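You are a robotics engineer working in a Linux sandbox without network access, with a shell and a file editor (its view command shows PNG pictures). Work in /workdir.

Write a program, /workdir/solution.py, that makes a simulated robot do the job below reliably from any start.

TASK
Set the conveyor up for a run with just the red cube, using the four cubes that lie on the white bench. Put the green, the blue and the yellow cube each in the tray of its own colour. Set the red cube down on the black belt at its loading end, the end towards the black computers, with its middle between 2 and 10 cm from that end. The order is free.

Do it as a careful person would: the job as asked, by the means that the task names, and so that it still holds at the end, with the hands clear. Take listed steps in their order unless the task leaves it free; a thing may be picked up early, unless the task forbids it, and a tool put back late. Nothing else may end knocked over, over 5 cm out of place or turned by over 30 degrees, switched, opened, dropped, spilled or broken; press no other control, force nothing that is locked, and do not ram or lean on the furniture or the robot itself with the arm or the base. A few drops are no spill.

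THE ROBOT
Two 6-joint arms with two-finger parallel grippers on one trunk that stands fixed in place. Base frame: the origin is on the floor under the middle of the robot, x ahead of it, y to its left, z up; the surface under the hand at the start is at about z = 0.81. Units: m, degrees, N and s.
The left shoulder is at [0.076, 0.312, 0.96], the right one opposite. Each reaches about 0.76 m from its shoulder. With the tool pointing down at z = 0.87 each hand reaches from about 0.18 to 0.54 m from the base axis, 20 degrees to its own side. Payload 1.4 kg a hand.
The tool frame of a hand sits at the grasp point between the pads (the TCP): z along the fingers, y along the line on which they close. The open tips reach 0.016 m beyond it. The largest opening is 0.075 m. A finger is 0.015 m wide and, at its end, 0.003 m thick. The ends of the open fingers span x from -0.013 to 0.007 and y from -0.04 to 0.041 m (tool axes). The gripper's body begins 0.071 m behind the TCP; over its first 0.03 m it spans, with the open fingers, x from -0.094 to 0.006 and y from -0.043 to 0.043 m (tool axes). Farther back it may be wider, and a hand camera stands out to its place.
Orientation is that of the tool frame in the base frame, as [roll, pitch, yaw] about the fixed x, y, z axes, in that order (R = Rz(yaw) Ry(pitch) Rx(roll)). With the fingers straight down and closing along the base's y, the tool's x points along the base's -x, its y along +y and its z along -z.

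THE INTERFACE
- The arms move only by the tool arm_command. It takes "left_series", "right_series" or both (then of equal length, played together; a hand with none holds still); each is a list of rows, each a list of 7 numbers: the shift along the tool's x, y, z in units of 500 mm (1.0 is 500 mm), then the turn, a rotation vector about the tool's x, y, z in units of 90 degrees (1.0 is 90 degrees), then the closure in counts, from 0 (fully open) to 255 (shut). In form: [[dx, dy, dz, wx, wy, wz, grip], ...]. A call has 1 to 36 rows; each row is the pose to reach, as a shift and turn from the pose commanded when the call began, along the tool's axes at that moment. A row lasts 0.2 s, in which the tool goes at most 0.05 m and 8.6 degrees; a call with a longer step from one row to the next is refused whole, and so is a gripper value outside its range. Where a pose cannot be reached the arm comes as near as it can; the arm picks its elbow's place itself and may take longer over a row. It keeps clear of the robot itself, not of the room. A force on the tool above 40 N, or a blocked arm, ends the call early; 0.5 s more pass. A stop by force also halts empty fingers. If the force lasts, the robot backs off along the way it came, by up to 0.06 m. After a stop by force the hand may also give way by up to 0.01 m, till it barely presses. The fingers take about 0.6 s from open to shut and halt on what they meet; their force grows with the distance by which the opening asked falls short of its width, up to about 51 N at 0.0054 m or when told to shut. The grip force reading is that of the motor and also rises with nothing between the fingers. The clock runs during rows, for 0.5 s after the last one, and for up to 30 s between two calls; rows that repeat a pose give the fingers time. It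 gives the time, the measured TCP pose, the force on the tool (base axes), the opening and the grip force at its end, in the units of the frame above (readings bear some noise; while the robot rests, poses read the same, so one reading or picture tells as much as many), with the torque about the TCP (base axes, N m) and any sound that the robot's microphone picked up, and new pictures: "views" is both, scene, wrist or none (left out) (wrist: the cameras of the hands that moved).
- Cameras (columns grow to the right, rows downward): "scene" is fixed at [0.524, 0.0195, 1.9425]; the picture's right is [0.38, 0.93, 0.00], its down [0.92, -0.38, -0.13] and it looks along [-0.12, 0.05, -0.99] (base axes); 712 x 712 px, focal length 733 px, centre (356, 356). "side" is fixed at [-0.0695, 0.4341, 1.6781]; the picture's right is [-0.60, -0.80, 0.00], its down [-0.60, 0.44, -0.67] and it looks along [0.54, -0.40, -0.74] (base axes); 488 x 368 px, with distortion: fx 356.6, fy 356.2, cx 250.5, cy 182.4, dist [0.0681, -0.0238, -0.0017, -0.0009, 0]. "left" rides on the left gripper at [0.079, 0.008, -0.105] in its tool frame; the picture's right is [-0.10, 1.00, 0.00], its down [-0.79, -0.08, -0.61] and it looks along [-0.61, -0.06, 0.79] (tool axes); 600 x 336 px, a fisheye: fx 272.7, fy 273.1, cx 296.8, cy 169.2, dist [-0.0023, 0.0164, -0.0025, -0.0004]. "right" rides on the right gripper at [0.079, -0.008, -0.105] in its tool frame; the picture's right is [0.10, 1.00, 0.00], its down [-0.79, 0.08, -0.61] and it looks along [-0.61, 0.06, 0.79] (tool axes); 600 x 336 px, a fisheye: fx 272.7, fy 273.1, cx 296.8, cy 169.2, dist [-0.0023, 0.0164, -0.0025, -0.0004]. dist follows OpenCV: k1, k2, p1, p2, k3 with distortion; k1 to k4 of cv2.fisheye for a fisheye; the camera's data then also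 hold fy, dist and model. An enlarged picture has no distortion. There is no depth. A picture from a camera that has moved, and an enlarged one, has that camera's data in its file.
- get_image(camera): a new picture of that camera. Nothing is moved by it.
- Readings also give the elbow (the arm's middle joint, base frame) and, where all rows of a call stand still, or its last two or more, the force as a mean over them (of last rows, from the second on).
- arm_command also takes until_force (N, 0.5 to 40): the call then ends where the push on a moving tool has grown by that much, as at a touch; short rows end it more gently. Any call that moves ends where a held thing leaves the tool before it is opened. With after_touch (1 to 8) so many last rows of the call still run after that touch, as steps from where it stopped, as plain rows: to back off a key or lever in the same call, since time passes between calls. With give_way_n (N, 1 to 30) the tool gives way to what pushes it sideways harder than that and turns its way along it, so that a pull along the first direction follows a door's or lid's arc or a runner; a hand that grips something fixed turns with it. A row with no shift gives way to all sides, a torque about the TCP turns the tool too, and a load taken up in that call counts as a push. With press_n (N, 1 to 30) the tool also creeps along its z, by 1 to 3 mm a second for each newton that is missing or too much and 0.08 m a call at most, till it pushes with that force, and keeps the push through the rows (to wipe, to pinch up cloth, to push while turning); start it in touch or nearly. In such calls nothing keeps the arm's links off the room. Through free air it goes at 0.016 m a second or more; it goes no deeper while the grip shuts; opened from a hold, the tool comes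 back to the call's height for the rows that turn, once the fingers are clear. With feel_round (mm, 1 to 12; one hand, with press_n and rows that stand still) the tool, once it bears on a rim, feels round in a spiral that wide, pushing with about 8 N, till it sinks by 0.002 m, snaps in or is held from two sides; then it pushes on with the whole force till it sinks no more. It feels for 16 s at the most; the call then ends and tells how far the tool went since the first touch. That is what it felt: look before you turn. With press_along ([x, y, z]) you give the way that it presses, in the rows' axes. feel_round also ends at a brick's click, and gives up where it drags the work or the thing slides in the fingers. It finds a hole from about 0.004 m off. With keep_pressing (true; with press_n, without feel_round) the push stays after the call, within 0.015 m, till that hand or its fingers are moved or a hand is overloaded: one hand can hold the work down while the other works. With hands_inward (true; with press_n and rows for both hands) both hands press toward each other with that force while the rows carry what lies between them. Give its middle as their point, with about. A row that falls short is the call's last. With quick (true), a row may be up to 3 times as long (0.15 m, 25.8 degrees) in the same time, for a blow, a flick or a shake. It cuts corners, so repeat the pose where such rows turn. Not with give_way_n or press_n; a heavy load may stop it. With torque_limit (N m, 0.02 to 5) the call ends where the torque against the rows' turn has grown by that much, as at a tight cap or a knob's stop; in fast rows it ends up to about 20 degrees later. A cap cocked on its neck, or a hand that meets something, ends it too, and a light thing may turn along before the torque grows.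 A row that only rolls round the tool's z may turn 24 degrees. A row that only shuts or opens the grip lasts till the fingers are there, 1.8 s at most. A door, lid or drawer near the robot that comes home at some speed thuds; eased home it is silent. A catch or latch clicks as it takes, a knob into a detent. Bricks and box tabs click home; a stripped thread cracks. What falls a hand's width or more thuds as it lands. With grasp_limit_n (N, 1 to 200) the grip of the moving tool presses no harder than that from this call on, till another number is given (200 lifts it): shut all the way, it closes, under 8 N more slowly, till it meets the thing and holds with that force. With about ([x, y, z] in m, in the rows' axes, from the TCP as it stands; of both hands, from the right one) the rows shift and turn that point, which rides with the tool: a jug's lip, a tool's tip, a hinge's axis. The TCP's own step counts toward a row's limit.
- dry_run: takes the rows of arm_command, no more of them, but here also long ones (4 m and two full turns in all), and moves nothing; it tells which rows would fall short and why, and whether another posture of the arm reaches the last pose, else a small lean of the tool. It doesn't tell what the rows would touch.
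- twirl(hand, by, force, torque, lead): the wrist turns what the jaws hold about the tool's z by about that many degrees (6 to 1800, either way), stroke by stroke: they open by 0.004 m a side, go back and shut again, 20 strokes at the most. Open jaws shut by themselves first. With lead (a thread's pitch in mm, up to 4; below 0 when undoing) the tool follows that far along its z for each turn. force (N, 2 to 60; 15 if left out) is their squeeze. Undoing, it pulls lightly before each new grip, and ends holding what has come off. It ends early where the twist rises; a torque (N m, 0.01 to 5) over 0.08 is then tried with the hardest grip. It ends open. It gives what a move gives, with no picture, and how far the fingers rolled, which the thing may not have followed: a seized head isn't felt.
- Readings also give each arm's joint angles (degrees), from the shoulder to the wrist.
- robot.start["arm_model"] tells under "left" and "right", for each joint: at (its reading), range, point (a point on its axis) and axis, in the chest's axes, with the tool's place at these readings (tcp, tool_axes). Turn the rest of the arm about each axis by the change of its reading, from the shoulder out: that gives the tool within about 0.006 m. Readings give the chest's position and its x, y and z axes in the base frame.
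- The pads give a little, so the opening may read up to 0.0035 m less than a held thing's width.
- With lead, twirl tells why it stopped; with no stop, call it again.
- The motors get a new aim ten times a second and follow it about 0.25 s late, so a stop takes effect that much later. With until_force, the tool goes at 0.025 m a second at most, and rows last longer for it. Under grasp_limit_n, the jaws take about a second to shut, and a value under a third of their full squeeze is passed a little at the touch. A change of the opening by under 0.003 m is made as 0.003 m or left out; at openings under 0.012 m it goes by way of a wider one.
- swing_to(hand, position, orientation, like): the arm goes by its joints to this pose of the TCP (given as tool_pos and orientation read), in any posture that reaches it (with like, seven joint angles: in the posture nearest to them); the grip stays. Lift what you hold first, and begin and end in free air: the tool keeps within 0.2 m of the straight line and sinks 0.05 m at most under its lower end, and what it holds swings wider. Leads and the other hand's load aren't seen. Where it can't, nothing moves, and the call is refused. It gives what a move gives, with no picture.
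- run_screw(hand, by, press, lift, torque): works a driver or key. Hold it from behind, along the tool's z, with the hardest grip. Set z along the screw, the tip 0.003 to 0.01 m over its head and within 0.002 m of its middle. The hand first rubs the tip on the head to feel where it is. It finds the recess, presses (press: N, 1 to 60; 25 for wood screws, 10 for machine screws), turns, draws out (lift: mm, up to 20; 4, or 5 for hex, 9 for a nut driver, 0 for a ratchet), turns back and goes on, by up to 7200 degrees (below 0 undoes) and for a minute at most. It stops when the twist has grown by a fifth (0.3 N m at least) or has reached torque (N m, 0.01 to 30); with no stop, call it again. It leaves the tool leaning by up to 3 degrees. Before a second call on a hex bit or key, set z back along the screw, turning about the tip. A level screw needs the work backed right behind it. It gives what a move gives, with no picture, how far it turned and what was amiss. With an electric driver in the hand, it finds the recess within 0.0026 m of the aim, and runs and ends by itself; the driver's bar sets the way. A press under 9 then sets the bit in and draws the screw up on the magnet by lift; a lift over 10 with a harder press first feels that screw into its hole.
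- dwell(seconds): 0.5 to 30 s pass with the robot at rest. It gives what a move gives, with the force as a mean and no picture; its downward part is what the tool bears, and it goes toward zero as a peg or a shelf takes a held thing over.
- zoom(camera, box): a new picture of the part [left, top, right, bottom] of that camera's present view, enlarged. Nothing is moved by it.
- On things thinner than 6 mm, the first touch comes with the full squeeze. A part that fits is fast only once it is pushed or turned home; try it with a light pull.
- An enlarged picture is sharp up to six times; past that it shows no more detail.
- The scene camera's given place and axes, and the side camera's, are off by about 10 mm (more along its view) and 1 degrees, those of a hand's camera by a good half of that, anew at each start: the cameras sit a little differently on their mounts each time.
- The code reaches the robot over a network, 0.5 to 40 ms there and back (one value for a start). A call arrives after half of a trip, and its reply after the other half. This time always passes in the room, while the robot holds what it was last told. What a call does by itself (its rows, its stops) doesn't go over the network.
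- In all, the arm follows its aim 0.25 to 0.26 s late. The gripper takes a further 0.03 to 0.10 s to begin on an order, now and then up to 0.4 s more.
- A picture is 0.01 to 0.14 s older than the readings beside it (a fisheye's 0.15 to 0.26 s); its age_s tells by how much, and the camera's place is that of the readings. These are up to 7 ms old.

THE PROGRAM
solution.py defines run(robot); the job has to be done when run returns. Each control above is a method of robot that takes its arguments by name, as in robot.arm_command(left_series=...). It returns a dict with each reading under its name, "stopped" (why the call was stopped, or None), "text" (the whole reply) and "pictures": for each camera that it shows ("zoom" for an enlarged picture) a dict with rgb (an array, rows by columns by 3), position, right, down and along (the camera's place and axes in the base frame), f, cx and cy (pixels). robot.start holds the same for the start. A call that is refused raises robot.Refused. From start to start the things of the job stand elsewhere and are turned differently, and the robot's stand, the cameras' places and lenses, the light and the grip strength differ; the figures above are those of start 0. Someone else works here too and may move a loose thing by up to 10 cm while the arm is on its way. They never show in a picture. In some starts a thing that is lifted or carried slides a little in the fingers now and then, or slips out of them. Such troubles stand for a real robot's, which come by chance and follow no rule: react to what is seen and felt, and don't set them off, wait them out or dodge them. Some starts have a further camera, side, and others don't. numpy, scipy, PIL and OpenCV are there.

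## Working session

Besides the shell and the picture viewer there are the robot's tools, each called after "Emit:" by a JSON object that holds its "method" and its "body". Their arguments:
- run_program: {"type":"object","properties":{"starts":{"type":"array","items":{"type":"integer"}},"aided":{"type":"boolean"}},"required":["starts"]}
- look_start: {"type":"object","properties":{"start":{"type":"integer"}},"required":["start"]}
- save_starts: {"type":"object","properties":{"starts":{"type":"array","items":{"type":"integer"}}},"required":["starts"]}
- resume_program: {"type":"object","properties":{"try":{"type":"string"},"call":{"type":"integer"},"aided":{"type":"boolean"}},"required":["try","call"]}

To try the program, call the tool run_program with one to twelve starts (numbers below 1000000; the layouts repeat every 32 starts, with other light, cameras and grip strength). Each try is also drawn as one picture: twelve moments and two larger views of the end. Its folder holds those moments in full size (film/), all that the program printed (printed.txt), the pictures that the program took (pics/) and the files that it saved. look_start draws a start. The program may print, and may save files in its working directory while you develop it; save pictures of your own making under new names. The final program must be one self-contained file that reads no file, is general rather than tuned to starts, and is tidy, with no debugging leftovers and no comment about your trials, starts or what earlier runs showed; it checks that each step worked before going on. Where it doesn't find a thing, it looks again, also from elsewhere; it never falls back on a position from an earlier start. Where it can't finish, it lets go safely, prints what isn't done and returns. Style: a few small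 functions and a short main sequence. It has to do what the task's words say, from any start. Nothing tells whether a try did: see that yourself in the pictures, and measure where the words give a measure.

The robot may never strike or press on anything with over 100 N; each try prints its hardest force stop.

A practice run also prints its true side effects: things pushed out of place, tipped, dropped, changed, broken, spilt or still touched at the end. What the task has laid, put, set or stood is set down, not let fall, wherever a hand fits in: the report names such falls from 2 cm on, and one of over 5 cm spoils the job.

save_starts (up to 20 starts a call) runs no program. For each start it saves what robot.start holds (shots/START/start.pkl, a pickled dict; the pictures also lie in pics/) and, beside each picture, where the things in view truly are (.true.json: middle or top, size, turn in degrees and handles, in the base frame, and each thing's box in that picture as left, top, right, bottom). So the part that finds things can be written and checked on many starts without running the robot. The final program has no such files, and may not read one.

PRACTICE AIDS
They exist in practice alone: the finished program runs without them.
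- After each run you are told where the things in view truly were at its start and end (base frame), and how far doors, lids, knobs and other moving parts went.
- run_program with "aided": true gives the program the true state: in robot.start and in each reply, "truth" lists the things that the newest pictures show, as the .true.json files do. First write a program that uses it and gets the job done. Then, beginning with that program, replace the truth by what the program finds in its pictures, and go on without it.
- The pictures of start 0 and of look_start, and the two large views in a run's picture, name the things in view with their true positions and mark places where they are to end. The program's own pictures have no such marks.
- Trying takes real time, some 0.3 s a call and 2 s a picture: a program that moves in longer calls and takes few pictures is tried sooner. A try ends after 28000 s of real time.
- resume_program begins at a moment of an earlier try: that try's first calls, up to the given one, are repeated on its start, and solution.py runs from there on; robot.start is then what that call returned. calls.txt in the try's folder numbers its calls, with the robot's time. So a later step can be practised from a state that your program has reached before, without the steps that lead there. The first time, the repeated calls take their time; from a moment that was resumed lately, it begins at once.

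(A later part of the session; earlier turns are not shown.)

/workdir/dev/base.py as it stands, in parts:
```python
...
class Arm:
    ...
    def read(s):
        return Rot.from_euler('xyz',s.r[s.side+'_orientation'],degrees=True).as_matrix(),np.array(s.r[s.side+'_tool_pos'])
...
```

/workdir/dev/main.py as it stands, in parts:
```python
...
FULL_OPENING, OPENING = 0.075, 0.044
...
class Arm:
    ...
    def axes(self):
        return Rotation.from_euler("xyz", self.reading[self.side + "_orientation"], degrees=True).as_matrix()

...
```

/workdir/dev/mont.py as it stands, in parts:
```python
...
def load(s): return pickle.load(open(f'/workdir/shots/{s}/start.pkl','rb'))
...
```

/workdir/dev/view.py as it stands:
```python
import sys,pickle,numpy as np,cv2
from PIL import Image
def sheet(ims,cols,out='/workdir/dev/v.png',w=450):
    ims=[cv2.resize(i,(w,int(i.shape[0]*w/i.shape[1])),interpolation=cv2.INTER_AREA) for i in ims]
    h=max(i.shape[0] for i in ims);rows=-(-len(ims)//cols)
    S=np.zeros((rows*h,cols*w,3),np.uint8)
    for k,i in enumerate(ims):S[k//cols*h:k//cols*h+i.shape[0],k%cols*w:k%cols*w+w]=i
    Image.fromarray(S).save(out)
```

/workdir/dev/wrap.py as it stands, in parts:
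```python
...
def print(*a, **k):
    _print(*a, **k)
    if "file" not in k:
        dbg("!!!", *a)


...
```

```bash
cd /workdir/dev; python - <<'EOF'
import pickle
for s,rng in ((1,range(29,38)),(10,range(112,122))):
    L={e[0]:e for e in pickle.load(open(f'/workdir/runs/010_start{s}/log.pkl','rb'))}
    for n in rng:
        r=L[n][4]
        if 'right_series' in L[n][3]:print(n,L[n][2][-22:],r['right_joint angles'],r['right_tool_pos'][2],[round(v,3) for v in L[n][3]['right_series'][-1]])
EOF
grep -A1 -E "^(64|68|72|76|80|83|87) " /workdir/runs/010_start8/dbg.txt | grep -o "yellow cube[^;]*"; grep -E "zoom" /workdir/runs/010_start8/dbg.txt | cut -c1-60 | sed -n 13,14p; grep -E "zoom" /workdir/runs/010_start5/dbg.txt | cut -c1-60 | sed -n 7,8p; grep -E "^(8[0-9]) " /workdir/runs/010_start11/dbg.txt | cut -c1-130; cat t_low.py
```

```text
29 place/line_up/go_over [15.4, 60.3, 0.0, 28.8, 21.5, 89.4, -0.3] 1.0289 [0.02, -0.002, 0.083, 0.001, -0.023, -0.0, 255.0]
30 e/g/touch_down/go_over [15.4, 62.2, 0.0, 26.7, 23.6, 89.3, -0.4] 1.0149 [0.026, 0.001, 0.009, -0.0, 0.021, 0.0, 255.0]
31 e/g/touch_down/go_over [15.4, 60.4, 0.0, 34.9, 18.0, 89.5, -0.2] 0.9921 [0.038, 0.001, 0.015, 0.002, 0.006, 0.002, 255.0]
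32 /touch_down/press_down [15.4, 59.0, 0.0, 40.2, 11.8, 89.5, -0.2] 0.9895 [0.0, 0.0, 0.0, 0.0, 0.0, 0.0, 255.0]
33 place/set_opening [15.4, 58.9, 0.0, 40.3, 11.7, 89.5, -0.2] 0.9895 [-0.007, -0.0, -0.003, 0.0, 0.0, 0.0, 255.0]
34 place/set_opening [15.5, 58.8, 0.0, 40.3, 11.3, 89.5, -0.2] 0.992 [0.0, 0.0, 0.0, 0.0, 0.0, 0.0, 105.4]
35 place/go_over [15.4, 58.2, 0.0, 44.7, 7.4, 89.4, -0.2] 0.9784 [-0.063, -0.0, -0.034, 0.001, 0.007, 0.001, 105.4]
37 map_bench/park/rise [15.4, 57.9, 0.0, 41.8, 10.2, 89.4, -0.2] 0.9943 [-0.022, 0.0, -0.008, 0.0, 0.0, -0.0, 105.4]
112 place/line_up/go_over [22.9, 65.3, 0.0, 23.8, 16.5, 89.0, -0.2] 1.0275 [0.017, -0.002, 0.085, -0.003, -0.043, -0.002, 255.0]
113 e/g/touch_down/go_over [22.9, 64.9, 0.0, 28.1, 15.2, 89.0, -0.2] 1.0018 [0.03, -0.001, 0.003, 0.0, 0.021, -0.001, 255.0]
114 e/g/touch_down/go_over [22.9, 65.0, 0.0, 26.3, 16.1, 89.0, -0.3] 1.0119 [-0.02, -0.001, -0.008, 0.0, -0.008, -0.002, 255.0]
115 e/g/touch_down/go_over [22.9, 64.4, 0.0, 29.8, 14.4, 89.0, -0.4] 0.9974 [0.039, -0.001, 0.01, -0.0, 0.018, 0.0, 255.0]
116 /touch_down/press_down [22.9, 61.9, 0.0, 40.3, 2.9, 89.0, -0.4] 0.9869 [0.0, 0.0, 0.0, 0.0, 0.0, 0.0, 255.0]
117 place/set_opening [22.9, 61.9, 0.0, 40.2, 3.2, 89.0, -0.4] 0.9869 [-0.008, -0.0, -0.002, 0.0, 0.0, 0.0, 255.0]
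118 place/set_opening [23.0, 61.8, 0.0, 40.1, 2.6, 89.0, -0.4] 0.9899 [0.0, 0.0, 0.0, 0.0, 0.0, 0.0, 105.4]
119 place/go_over [22.9, 61.6, 0.0, 43.7, -0.6, 89.0, -0.5] 0.9755 [-0.065, -0.001, -0.028, 0.001, 0.017, 0.002, 105.4]
121 map_bench/park/rise [23.0, 61.5, 0.0, 41.4, 2.4, 89.0, -0.5] 0.9831 [-0.028, -0.0, -0.007, -0.001, 0.0, 0.002, 105.4]
yellow cube [0.5906 0.287  0.9125] 17 s0.97
yellow cube [0.5871 0.2883 0.9125] 51 s0.91
yellow cube [0.5901 0.2868 0.9125] 20 s0.97
yellow cube [0.589  0.2872 0.9125] 32 s0.81
yellow cube [0.5903 0.2869 0.9125] 22 s0.97
yellow cube [0.5864 0.2881 0.9125] 55 s0.85
yellow cube [0.5901 0.2869 0.9125] 19 s0.97
92 zoom pick/aim_at_cube/picture {'camera': 'left', 'box': [
95 zoom pick/aim_at_cube/picture {'camera': 'left', 'box': [
45 zoom pick/aim_at_cube/picture {'camera': 'left', 'box': [
47 zoom pick/aim_at_cube/picture {'camera': 'left', 'box': [
80 166.9 r place/line_up/go_over 13 [0.5826, -0.2481, 1.0022] [179.5, 30.2, 170.6] F [-2.8, 0.0, -1.0] w 0.0243 
81 get_image place/line_up/update_map/scene_picture {'camera': 'scene'}
82 zoom place/line_up/aim_at_tray/picture {'camera': 'right', 'box': [110, 0, 490, 336]}
83 170.1 r place/line_up/go_over 9 [0.6161, -0.2636, 0.9787] [179.6, 31.7, 169.1] F [-10.7, -1.0, -3.2] w 0.0243 
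84 zoom place/line_up/aim_at_tray/picture {'camera': 'right', 'box': [110, 0, 490, 336]}
85 171.8 r place/line_up/rise 5 [0.6172, -0.2655, 0.9836] [-179.8, 33.0, 169.4] F [8.5, 0.9, 2.4] w 0.0243 
86 173.6 r place/line_up/go_over 6 [0.6246, -0.2486, 0.9943] [-179.2, 37.2, 179.7] F [6.2, 1.4, 1.7] w 0.0243 
87 get_image place/line_up/update_map/scene_picture {'camera': 'scene'}
88 176.1 r place/line_up/go_over 6 [0.584, -0.2523, 1.0042] [179.5, 30.5, 170.9] F [7.8, 1.5, 3.2] w 0.0243 
89 get_image place/line_up/update_map/scene_picture {'camera': 'scene'}
from main import *
import pickle,glob,sys,re
from view import sheet
def looks(d):
    """(call, name, pic, centre, yaw, support, shift) of each cube look."""
    L={e[0]:e for e in pickle.load(open(d+'/log.pkl','rb'))};mount={};side=None
    for l in open(d+'/dbg.txt'):
        l=l.strip()
        if l[0].isdigit():
            n=int(l.split()[0]);where=L[n][2]
            if L[n][1]=='arm_command':side='left' if 'left_series' in L[n][3] else 'right';r=L[n][4]
        if l.startswith('> calibrate'):mount[side]=np.array(eval(re.findall(r'array\((.*?)\)',l)[1]))
        m=re.search(r'locate (\w+ \w+) (?:\[(.*?)\] (\d+) s([\d.]+) \[(.*)\]|None)',l)
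        if m and 'aim_at' in where:
            pic=dict(L[n][4]['pictures']['zoom']);pic['position']=pic['position']+Rotation.from_euler('xyz',r[side+'_orientation'],degrees=True).as_matrix()@mount[side]
            yield (n,m[1],pic)+((np.array(m[2].split(),float),float(m[3]),float(m[4]),np.array(m[5].split(),float)) if m[2] else (None,0,0,None))
if __name__=='__main__':
    ims=[]
    for d in sorted(sum((glob.glob(f'/workdir/runs/{a}*') for a in sys.argv[2:]),[])):
        for n,name,pic,c,yaw,s,sh in looks(d):
            if s<(float(sys.argv[1]) if 'cube' in name else 0.8):
                im=pic['rgb'].copy();m=colour_mask(pic,name.split()[0])
                cv2.drawContours(im,cv2.findContours(m,cv2.RETR_LIST,cv2.CHAIN_APPROX_NONE)[0],-1,(255,0,255),2)
                if c is not None:
                    px,w=outline(pic,CUBE if 'cube' in name else TRAY,np.array([[*(c*1000),yaw,0,0]]))
                    for p in px[0][w[0]>0]:cv2.circle(im,tuple(map(int,p)),3,(0,255,255),-1)
                cv2.putText(im,f'{d.split("start")[-1]} #{n} {s}',(10,580),0,1.3,(255,0,0),3);ims.append(im)
    print(len(ims));sheet(ims[:16],4,w=350)
```

```bash
cd /workdir/dev; python t_low.py 0.8 010
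```

```text
4
```

View /workdir/dev/v.png

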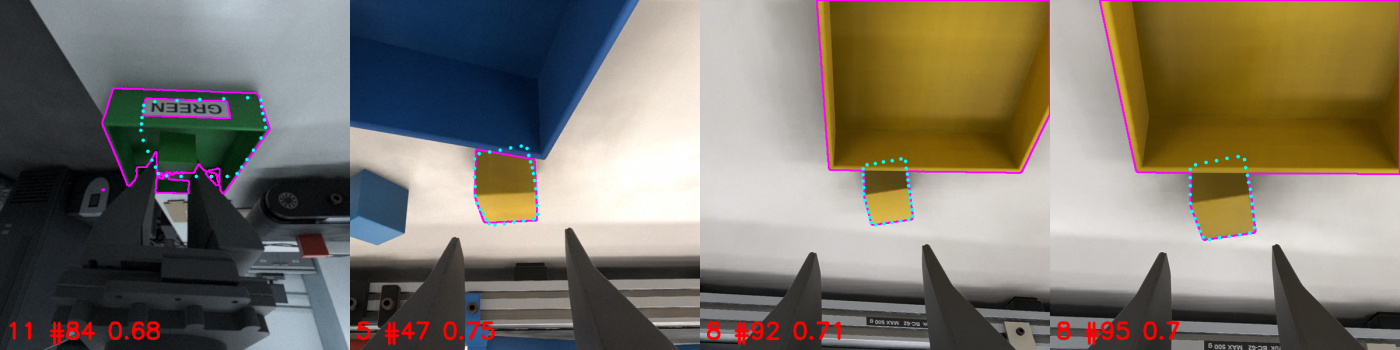

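```bash
cd /workdir/dev; cat > exp.py <<'EOF'

def run(robot):
    arm = Arm(robot, "right"); arm.opening = OPENING
    def show(t):
        r = arm.reading
        print(t, r["right_joint angles"][1::][:4], np.round(arm.tcp, 4), r["right_orientation"][1], r["right_wrist_force"], r["stopped"])
    show("start")
    for k in range(10):
        step = np.r_[arm.axes.T @ [-0.0005, 0, 0.004] / 0.5, 0, 0, 0]
        arm.reading = robot.arm_command(right_series=[[*map(float, step), 105.4]])
        show(k)
EOF
python - <<'EOF'
s=open('/workdir/dev/main.py').read()
open('/workdir/solution.py','w').write(s+open('/workdir/dev/exp.py').read())
import pickle,glob
for d in sorted(glob.glob('/workdir/runs/010*')):
    L=pickle.load(open(d+'/log.pkl','rb'));o=''
    for i,e in enumerate(L):
        if e[2].endswith('press_down'):
            s='left' if 'left_series' in e[3] else 'right';a,b=L[i-1][4],e[4]
            o+=f" | p{90-a[s+'_orientation'][1]:.0f} dp{a[s+'_orientation'][1]-b[s+'_orientation'][1]:+.1f} dz{1000*(b[s+'_tool_pos'][2]-a[s+'_tool_pos'][2]):+.0f} F{b[s+'_wrist_force'][2]:.0f}"
    print(d[-7:],o)
print(pickle.load(open('/workdir/runs/010_start10/log.pkl','rb'))[115][4]['text'][:900])
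EOF
```

```text
_start1  | p23 dp-2.4 dz-3 F3 | p65 dp-1.6 dz-22 F4 | p66 dp-1.8 dz-8 F4 | p48 dp-2.1 dz-17 F5
start10  | p66 dp-1.3 dz-17 F5 | p66 dp-1.3 dz-22 F5 | p46 dp-1.8 dz-15 F4 | p19 dp-3.5 dz-10 F4
start11  | p20 dp-2.4 dz-1 F4 | p66 dp-1.0 dz-14 F3 | p59 dp-0.6 dz-21 F5 | p67 dp-1.0 dz-10 F5
_start2  | p66 dp-0.9 dz-13 F4 | p21 dp-4.2 dz-2 F6 | p66 dp-1.2 dz-16 F4 | p66 dp-1.1 dz-7 F5
_start4  | p68 dp-0.2 dz-17 F6 | p72 dp-0.9 dz-1 F5 | p56 dp-2.1 dz-10 F4 | p18 dp-3.4 dz-9 F3
_start5  | p24 dp-3.6 dz-17 F4 | p66 dp-0.8 dz-16 F6 | p48 dp-2.2 dz-17 F4 | p66 dp-0.9 dz-16 F5
_start8  | p66 dp-0.6 dz-16 F5 | p66 dp-1.0 dz-18 F4 | p70 dp-0.4 dz-19 F5 | p20 dp-4.0 dz-9 F3
_start9  | p32 dp-1.7 dz-0 F4 | p68 dp-0.2 dz-20 F5 | p78 dp-0.5 dz-9 F4 | p75 dp-0.2 dz-13 F5
time_s: 239.7
left_tool_pos: [0.1992, 0.5506, 1.0315]
left_orientation: [-179.8, 19.8, -119.8]
left_wrist_force: [-0.3, -1.7, 0.3]
left_mean force: [-0.8, -1.12, -0.53]
left_ft_torque: [-0.02, 0.02, 0.04]
left_width: 0.075
left_grip_force: 0.0
left_joint angles: [-61.1, -4.6, 0.0, 97.1, 67.7, 89.5, -0.9]
left_elbow: [0.0599, 0.299, 1.2229]
right_tool_pos: [0.7273, -0.0153, 0.9869]
right_orientation: [-179.6, 74.9, -155.7]
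right_wrist_force: [6.4, 3.4, 3.9]
right_mean force: [8.03, 3.71, 3.25]
right_ft_torque: [-0.04, 0.13, -0.03]
right_width: 0.0241
right_grip_force: 52.1
right_joint angles: [22.9, 61.9, 0.0, 40.3, 2.9, 89.0, -0.4]
right_elbow: [0.293, -0.2018, 1.0841]
right joints allow a turn about the tool's z of: [120.0, -110.0]
chest position: [0.0, -0.0, 0.9602]
chest axes: [[1.0, 0.0, 0.0001], [0.0, 1.0, 0.0], [-0.0001, 0.0, 1.0]]
```

Emit:
{"method": "resume_program", "body": {"try": "010_start10", "call": 118}}

```text
start 10: the program ran to its end; ended at 249 s after 10 calls; force stops 0; side effects: none; picture: runs/011_start10/film.png
truly, at the start (base frame, m): yellow cube middle [0.59, 0.157, 0.912], turned -99.0 degrees; yellow tray middle [0.476, 0.402, 0.916], turned 173.0 degrees; blue cube middle [0.586, 0.053, 0.912], turned 58.0 degrees; blue tray middle [0.485, 0.118, 0.916], turned -96.0 degrees; green cube middle [0.597, -0.024, 0.912], turned 179.0 degrees; green tray middle [0.463, -0.125, 0.916], turned -95.0 degrees; red cube middle [0.562, -0.086, 0.912], turned 24.0 degrees; belt loading end top [0.754, 0.003, 0.955], turned -92.0 degrees; stabiliser button middle [0.789, -0.353, 0.879], slid to -0.0 (shut 0.0, open 0.002); corner jig middle [0.814, -0.155, 0.901], turned -90.0 degrees; near computer button middle [0.758, -0.492, 1.048], slid to -0.0 (shut 0.0, open 0.002)
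truly, at the end (base frame, m): yellow cube middle [0.48, 0.403, 0.915], turned -94.0 degrees; yellow tray middle [0.478, 0.402, 0.916], turned 173.0 degrees; blue cube middle [0.486, 0.118, 0.915], turned 86.0 degrees; blue tray middle [0.486, 0.117, 0.916], turned -96.0 degrees; green cube middle [0.469, -0.121, 0.915], turned 174.0 degrees; green tray middle [0.463, -0.125, 0.916], turned -95.0 degrees; red cube middle [0.741, -0.008, 0.967], turned 24.0 degrees; belt loading end top [0.754, 0.003, 0.955], turned -91.0 degrees; engraved spacing plate middle [0.906, 0.003, 0.901], turned -90.0 degrees; corner jig middle [0.814, -0.155, 0.901], turned -90.0 degrees; belt conveyor middle [0.785, 0.248, 0.941], turned -91.0 degrees; loose signal plug middle [0.944, 0.183, 0.903], turned 164.0 degrees; stabiliser button middle [0.789, -0.353, 0.879], slid to -0.0 (shut 0.0, open 0.002); pump signal lead middle [1.05, 0.161, 0.905]; voltage stabiliser middle [0.92, -0.352, 0.858], turned -90.0 degrees; power adapter middle [1.062, -0.252, 0.849], turned -95.0 degrees
truly, parts that move: stabiliser button slides from 0 (shut) to 2 (open) mm: -0 at the start, -0 to -0 on the way, -0 at the end; near computer button slides from 0 (shut) to 2 (open) mm: -0 at the start, -0 to -0 on the way, -0 at the end
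start [61.8, 0.0, 40.1, 2.6] [ 0.7279 -0.0142  0.99  ] 75.5 [3.3, 0.6, 1.0] None
0 [59.9, 0.0, 47.7, -4.1] [ 0.7253 -0.0162  0.9764] 76.5 [13.1, 6.3, 2.5] None
1 [60.0, 0.0, 47.7, -4.0] [ 0.7252 -0.0163  0.9759] 76.4 [2.3, 1.9, -1.0] None
2 [59.8, 0.0, 47.7, -3.5] [ 0.7246 -0.0163  0.9754] 76.0 [-1.1, -0.6, -1.1] None
3 [59.7, 0.0, 47.0, -1.7] [ 0.7229 -0.0172  0.9757] 75.0 [-4.3, -2.5, -1.9] None
4 [59.7, 0.0, 46.6, -1.0] [ 0.7223 -0.0173  0.9761] 74.7 [-1.1, 0.3, -1.4] None
5 [59.7, 0.0, 46.2, 0.0] [ 0.7212 -0.0176  0.9763] 74.2 [-1.5, -0.3, -1.8] None
6 [59.6, 0.0, 45.4, 0.9] [ 0.7209 -0.0169  0.9803] 74.2 [10.3, 4.9, -1.5] None
7 [59.5, 0.0, 45.0, 1.7] [ 0.7205 -0.0179  0.9809] 73.7 [-6.6, -3.3, -2.4] None
8 [59.4, 0.0, 44.3, 2.5] [ 0.7201 -0.018   0.986 ] 73.9 [4.9, 2.6, -1.5] None
9 [59.3, 0.0, 43.8, 3.2] [ 0.7195 -0.0179  0.9875] 73.6 [-0.8, -0.5, -4.0] None
```

```bash
cd /workdir/dev; cat > exp.py <<'EOF'

def run(robot):
    arm = Arm(robot, "right")
    def show(t):
        r = arm.reading
        print(t, [r["right_joint angles"][i] for i in (1, 3, 4)], np.round(arm.tcp, 4), r["right_orientation"][1], r["right_wrist_force"], r["right_width"], r["stopped"])
    def step(d, grip, n=1):
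        s = np.r_[arm.axes.T @ d / 0.5, 0, 0, 0]
        arm.reading = robot.arm_command(right_series=[[*map(float, s), grip]] * n)
        show((d, grip))
    show("start")
    step([0, 0, 0], 255)
    step([0, 0, 0.0002], 255)
    for k in range(9):
        step([0, 0, 0.004], 255)
EOF
cat main.py exp.py > ../solution.py
```

```text
(no output)
```

Emit:
{"method": "resume_program", "body": {"try": "010_start10", "call": 116}}

```text
start 10: the program ran to its end; ended at 248 s after 11 calls; force stops 0; side effects: cube red is still touched; picture: runs/012_start10/film.png
truly, at the start (base frame, m): yellow cube middle [0.59, 0.157, 0.912], turned -99.0 degrees; yellow tray middle [0.476, 0.402, 0.916], turned 173.0 degrees; blue cube middle [0.586, 0.053, 0.912], turned 58.0 degrees; blue tray middle [0.485, 0.118, 0.916], turned -96.0 degrees; green cube middle [0.597, -0.024, 0.912], turned 179.0 degrees; green tray middle [0.463, -0.125, 0.916], turned -95.0 degrees; red cube middle [0.562, -0.086, 0.912], turned 24.0 degrees; belt loading end top [0.754, 0.003, 0.955], turned -92.0 degrees; stabiliser button middle [0.789, -0.353, 0.879], slid to -0.0 (shut 0.0, open 0.002); corner jig middle [0.814, -0.155, 0.901], turned -90.0 degrees; near computer button middle [0.758, -0.492, 1.048], slid to -0.0 (shut 0.0, open 0.002)
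truly, at the end (base frame, m): yellow cube middle [0.48, 0.403, 0.915], turned -94.0 degrees; yellow tray middle [0.478, 0.402, 0.916], turned 173.0 degrees; blue cube middle [0.486, 0.118, 0.915], turned 86.0 degrees; blue tray middle [0.486, 0.117, 0.916], turned -96.0 degrees; green cube middle [0.469, -0.121, 0.915], turned 174.0 degrees; green tray middle [0.463, -0.125, 0.916], turned -95.0 degrees; red cube middle [0.728, -0.014, 0.989], turned 23.0 degrees; belt loading end top [0.754, 0.003, 0.955], turned -91.0 degrees; engraved spacing plate middle [0.906, 0.003, 0.901], turned -90.0 degrees; corner jig middle [0.814, -0.155, 0.901], turned -90.0 degrees; belt conveyor middle [0.785, 0.248, 0.941], turned -91.0 degrees; loose signal plug middle [0.944, 0.183, 0.903], turned 164.0 degrees; stabiliser button middle [0.789, -0.353, 0.879], slid to -0.0 (shut 0.0, open 0.002); pump signal lead middle [1.05, 0.161, 0.905]; voltage stabiliser middle [0.92, -0.352, 0.858], turned -90.0 degrees; power adapter middle [1.062, -0.252, 0.849], turned -95.0 degrees
truly, parts that move: stabiliser button slides from 0 (shut) to 2 (open) mm: -0 at the start, -0 to -0 on the way, -0 at the end; near computer button slides from 0 (shut) to 2 (open) mm: -0 at the start, -0 to -0 on the way, -0 at the end
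start [61.9, 40.3, 2.9] [ 0.7274 -0.0153  0.9868] 74.9 [7.0, 2.4, 4.0] 0.0241 None
([0, 0, 0], 255) [61.9, 40.3, 2.9] [ 0.7275 -0.0153  0.9868] 75.0 [6.2, 2.6, 2.7] 0.0241 None
([0, 0, 0.0002], 255) [61.9, 40.3, 2.9] [ 0.7275 -0.0153  0.9868] 75.0 [5.0, 3.4, 3.9] 0.0241 None
([0, 0, 0.004], 255) [61.9, 40.3, 2.9] [ 0.7274 -0.0152  0.9869] 75.0 [0.9, -0.2, 1.9] 0.0241 None
([0, 0, 0.004], 255) [61.8, 39.9, 3.8] [ 0.7261 -0.015   0.9874] 74.5 [3.1, 1.8, 1.0] 0.0241 None
([0, 0, 0.004], 255) [62.1, 38.4, 6.2] [ 0.7246 -0.0165  0.9868] 73.3 [-10.3, -3.3, -1.6] 0.0241 None
([0, 0, 0.004], 255) [62.5, 37.0, 8.0] [ 0.7237 -0.017   0.9867] 72.5 [-14.5, -6.3, -2.4] 0.0241 None
([0, 0, 0.004], 255) [63.3, 34.6, 10.0] [ 0.7241 -0.0172  0.9882] 72.1 [0.7, 1.6, 0.0] 0.0241 None
([0, 0, 0.004], 255) [63.4, 34.2, 10.8] [ 0.723  -0.0172  0.9879] 71.6 [-8.0, -3.3, -1.9] 0.0241 None
([0, 0, 0.004], 255) [64.0, 31.7, 12.3] [ 0.7239 -0.017   0.9948] 72.0 [-8.0, -3.7, -1.5] 0.0241 None
([0, 0, 0.004], 255) [64.3, 30.2, 13.6] [ 0.7238 -0.0171  0.9985] 71.9 [-8.5, -4.1, -1.3] 0.0241 None
([0, 0, 0.004], 255) [65.2, 27.4, 15.5] [ 0.7239 -0.017   1.0038] 72.0 [-8.4, -3.3, -1.6] 0.0241 None
```

```bash
cd /workdir/dev; python - <<'EOF'
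import pickle,glob,numpy as np
from scipy.spatial.transform import Rotation as R
def ach(a,e):
    s='left' if 'left_series' in e[3] else 'right';b=e[4]
    A=R.from_euler('xyz',a[s+'_orientation'],degrees=True).as_matrix()
    c=A@np.array(e[3][s+'_series'][-1][:3])*500
    return c[2],1000*(b[s+'_tool_pos'][2]-a[s+'_tool_pos'][2]),b[s+'_tool_pos'][0]
for d in sorted(glob.glob('/workdir/runs/010*')):
    L=pickle.load(open(d+'/log.pkl','rb'));o=p=''
    for i,e in enumerate(L[:-1]):
        if e[2].endswith('set_opening') and not L[i+1][2].endswith('set_opening'):
            c,a,x=ach(e[4],L[i+1])
            if 'pick' in e[2]:p+=f' x{x:.2f}:{c-a:3.0f}'
            else:o+=f' x{x:.2f}:{c-a:3.0f}'
    print(d[-7:],'shortfall lift',p,' | release',o)
print(pickle.load(open('/workdir/runs/010_start10/log.pkl','rb'))[117][4]['text'][:100])
EOF
cat > exp.py <<'EOF'

def run(robot):
    arm = Arm(robot, "right")
    def show(t):
        r = arm.reading
        print(t, [r["right_joint angles"][i] for i in (1, 3, 4)], np.round(arm.tcp, 4), r["right_orientation"][1], r["right_wrist_force"], r["right_width"], r["stopped"])
    def step(d, grip, n=1):
        s = np.r_[arm.axes.T @ d / 0.5, 0, 0, 0]
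        arm.reading = robot.arm_command(right_series=[[*map(float, s), grip]] * n)
        show((d, grip))
    step([0, 0, 0], 105, 3)
    step([0, 0, 0], 105, 3)
    step([0, 0, 0.0002], 105)
    for k in range(6):
        step([0, 0, 0.008], 105)
EOF
cat main.py exp.py > ../solution.py
```

```text
_start1 shortfall lift  x0.53: 15 x0.60:-13 x0.58: -1 x0.60:-11  | release  x0.74: 49 x0.51:  3 x0.48: -1 x0.47: 15
start10 shortfall lift  x0.59: -3 x0.58: -7 x0.60:-10 x0.56:  4  | release  x0.47:  8 x0.49:  2 x0.46: 15 x0.73: 49
start11 shortfall lift  x0.48: 16 x0.57:-11 x0.56: -7 x0.57:  1  | release  x0.74: 12 x0.48: 12 x0.62: -7 x0.43: -4
_start2 shortfall lift  x0.59: -5 x0.53: 18 x0.58:  2 x0.56: 11  | release  x0.49:  6 x0.73: 16 x0.44: 12 x0.54:  5
_start4 shortfall lift  x0.57: -0 x0.56:  3 x0.57:-13 x0.50: 16  | release  x0.41:  7 x0.45:  3 x0.60: 10 x0.71: 27
_start5 shortfall lift  x0.51: 15 x0.57: 14 x0.58: 18 x0.56:  7  | release  x0.74: 11 x0.46: 12 x0.45: 20 x0.48: 10
_start8 shortfall lift  x0.59:  3 x0.58:  2 x0.59:  1 x0.54: 16  | release  x0.42:  9 x0.44: 12 x0.50:  4 x0.72:  8
_start9 shortfall lift  x0.48: -4 x0.53: -8 x0.52: -7 x0.52: -3  | release  x0.68:  3 x0.41: 10 x0.42:  5 x0.38:  9
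time_s: 242.0
left_tool_pos: [0.1992, 0.5507, 1.0315]
left_orientation: [-179.8, 19.8, -119.8]
left_
```

Emit:
{"method": "resume_program", "body": {"try": "010_start10", "call": 116}}

```text
start 10: the program ran to its end; ended at 247 s after 9 calls; force stops 0; side effects: none; picture: runs/013_start10/film.png
truly, at the start (base frame, m): yellow cube middle [0.59, 0.157, 0.912], turned -99.0 degrees; yellow tray middle [0.476, 0.402, 0.916], turned 173.0 degrees; blue cube middle [0.586, 0.053, 0.912], turned 58.0 degrees; blue tray middle [0.485, 0.118, 0.916], turned -96.0 degrees; green cube middle [0.597, -0.024, 0.912], turned 179.0 degrees; green tray middle [0.463, -0.125, 0.916], turned -95.0 degrees; red cube middle [0.562, -0.086, 0.912], turned 24.0 degrees; belt loading end top [0.754, 0.003, 0.955], turned -92.0 degrees; stabiliser button middle [0.789, -0.353, 0.879], slid to -0.0 (shut 0.0, open 0.002); corner jig middle [0.814, -0.155, 0.901], turned -90.0 degrees; near computer button middle [0.758, -0.492, 1.048], slid to -0.0 (shut 0.0, open 0.002)
truly, at the end (base frame, m): yellow cube middle [0.48, 0.403, 0.915], turned -94.0 degrees; yellow tray middle [0.478, 0.402, 0.916], turned 173.0 degrees; blue cube middle [0.486, 0.118, 0.915], turned 86.0 degrees; blue tray middle [0.486, 0.117, 0.916], turned -96.0 degrees; green cube middle [0.469, -0.121, 0.915], turned 174.0 degrees; green tray middle [0.463, -0.125, 0.916], turned -95.0 degrees; red cube middle [0.741, -0.008, 0.967], turned 24.0 degrees; belt loading end top [0.754, 0.003, 0.955], turned -91.0 degrees; engraved spacing plate middle [0.906, 0.003, 0.901], turned -90.0 degrees; corner jig middle [0.814, -0.155, 0.901], turned -90.0 degrees; belt conveyor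 middle [0.785, 0.248, 0.941], turned -91.0 degrees; loose signal plug middle [0.944, 0.183, 0.903], turned 164.0 degrees; stabiliser button middle [0.789, -0.353, 0.879], slid to -0.0 (shut 0.0, open 0.002); pump signal lead middle [1.05, 0.161, 0.905]; voltage stabiliser middle [0.92, -0.352, 0.858], turned -90.0 degrees; power adapter middle [1.062, -0.252, 0.849], turned -95.0 degrees
truly, parts that move: stabiliser button slides from 0 (shut) to 2 (open) mm: -0 at the start, -0 to -0 on the way, -0 at the end; near computer button slides from 0 (shut) to 2 (open) mm: -0 at the start, -0 to -0 on the way, -0 at the end
([0, 0, 0], 105) [61.8, 40.4, 2.5] [ 0.7276 -0.0145  0.9878] 75.3 [1.6, 1.2, 0.4] 0.0441 None
([0, 0, 0], 105) [61.8, 40.4, 2.5] [ 0.7276 -0.0145  0.9878] 75.3 [0.7, 0.7, 0.5] 0.0441 None
([0, 0, 0.0002], 105) [59.8, 48.4, -5.6] [ 0.7264 -0.0157  0.9773] 77.4 [9.6, 3.6, 4.7] 0.0441 None
([0, 0, 0.008], 105) [59.8, 48.4, -5.4] [ 0.7262 -0.0159  0.9775] 77.3 [0.9, 0.0, -0.9] 0.0441 None
([0, 0, 0.008], 105) [59.8, 47.1, -2.2] [ 0.7234 -0.0171  0.9755] 75.3 [-6.3, -2.7, -3.0] 0.0441 None
([0, 0, 0.008], 105) [59.7, 45.1, 0.2] [ 0.7232 -0.0176  0.9835] 75.0 [-8.3, -2.6, -3.5] 0.0441 None
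([0, 0, 0.008], 105) [59.8, 43.1, 2.2] [ 0.7233 -0.0175  0.9922] 75.0 [-15.4, -6.0, -2.4] 0.0441 None
([0, 0, 0.008], 105) [59.7, 40.6, 4.1] [ 0.7237 -0.0172  1.0054] 75.5 [-8.4, -3.5, -2.9] 0.0441 None
([0, 0, 0.008], 105) [60.0, 38.3, 6.1] [ 0.7238 -0.0172  1.0131] 75.5 [-9.9, -3.6, -2.0] 0.0441 None
```

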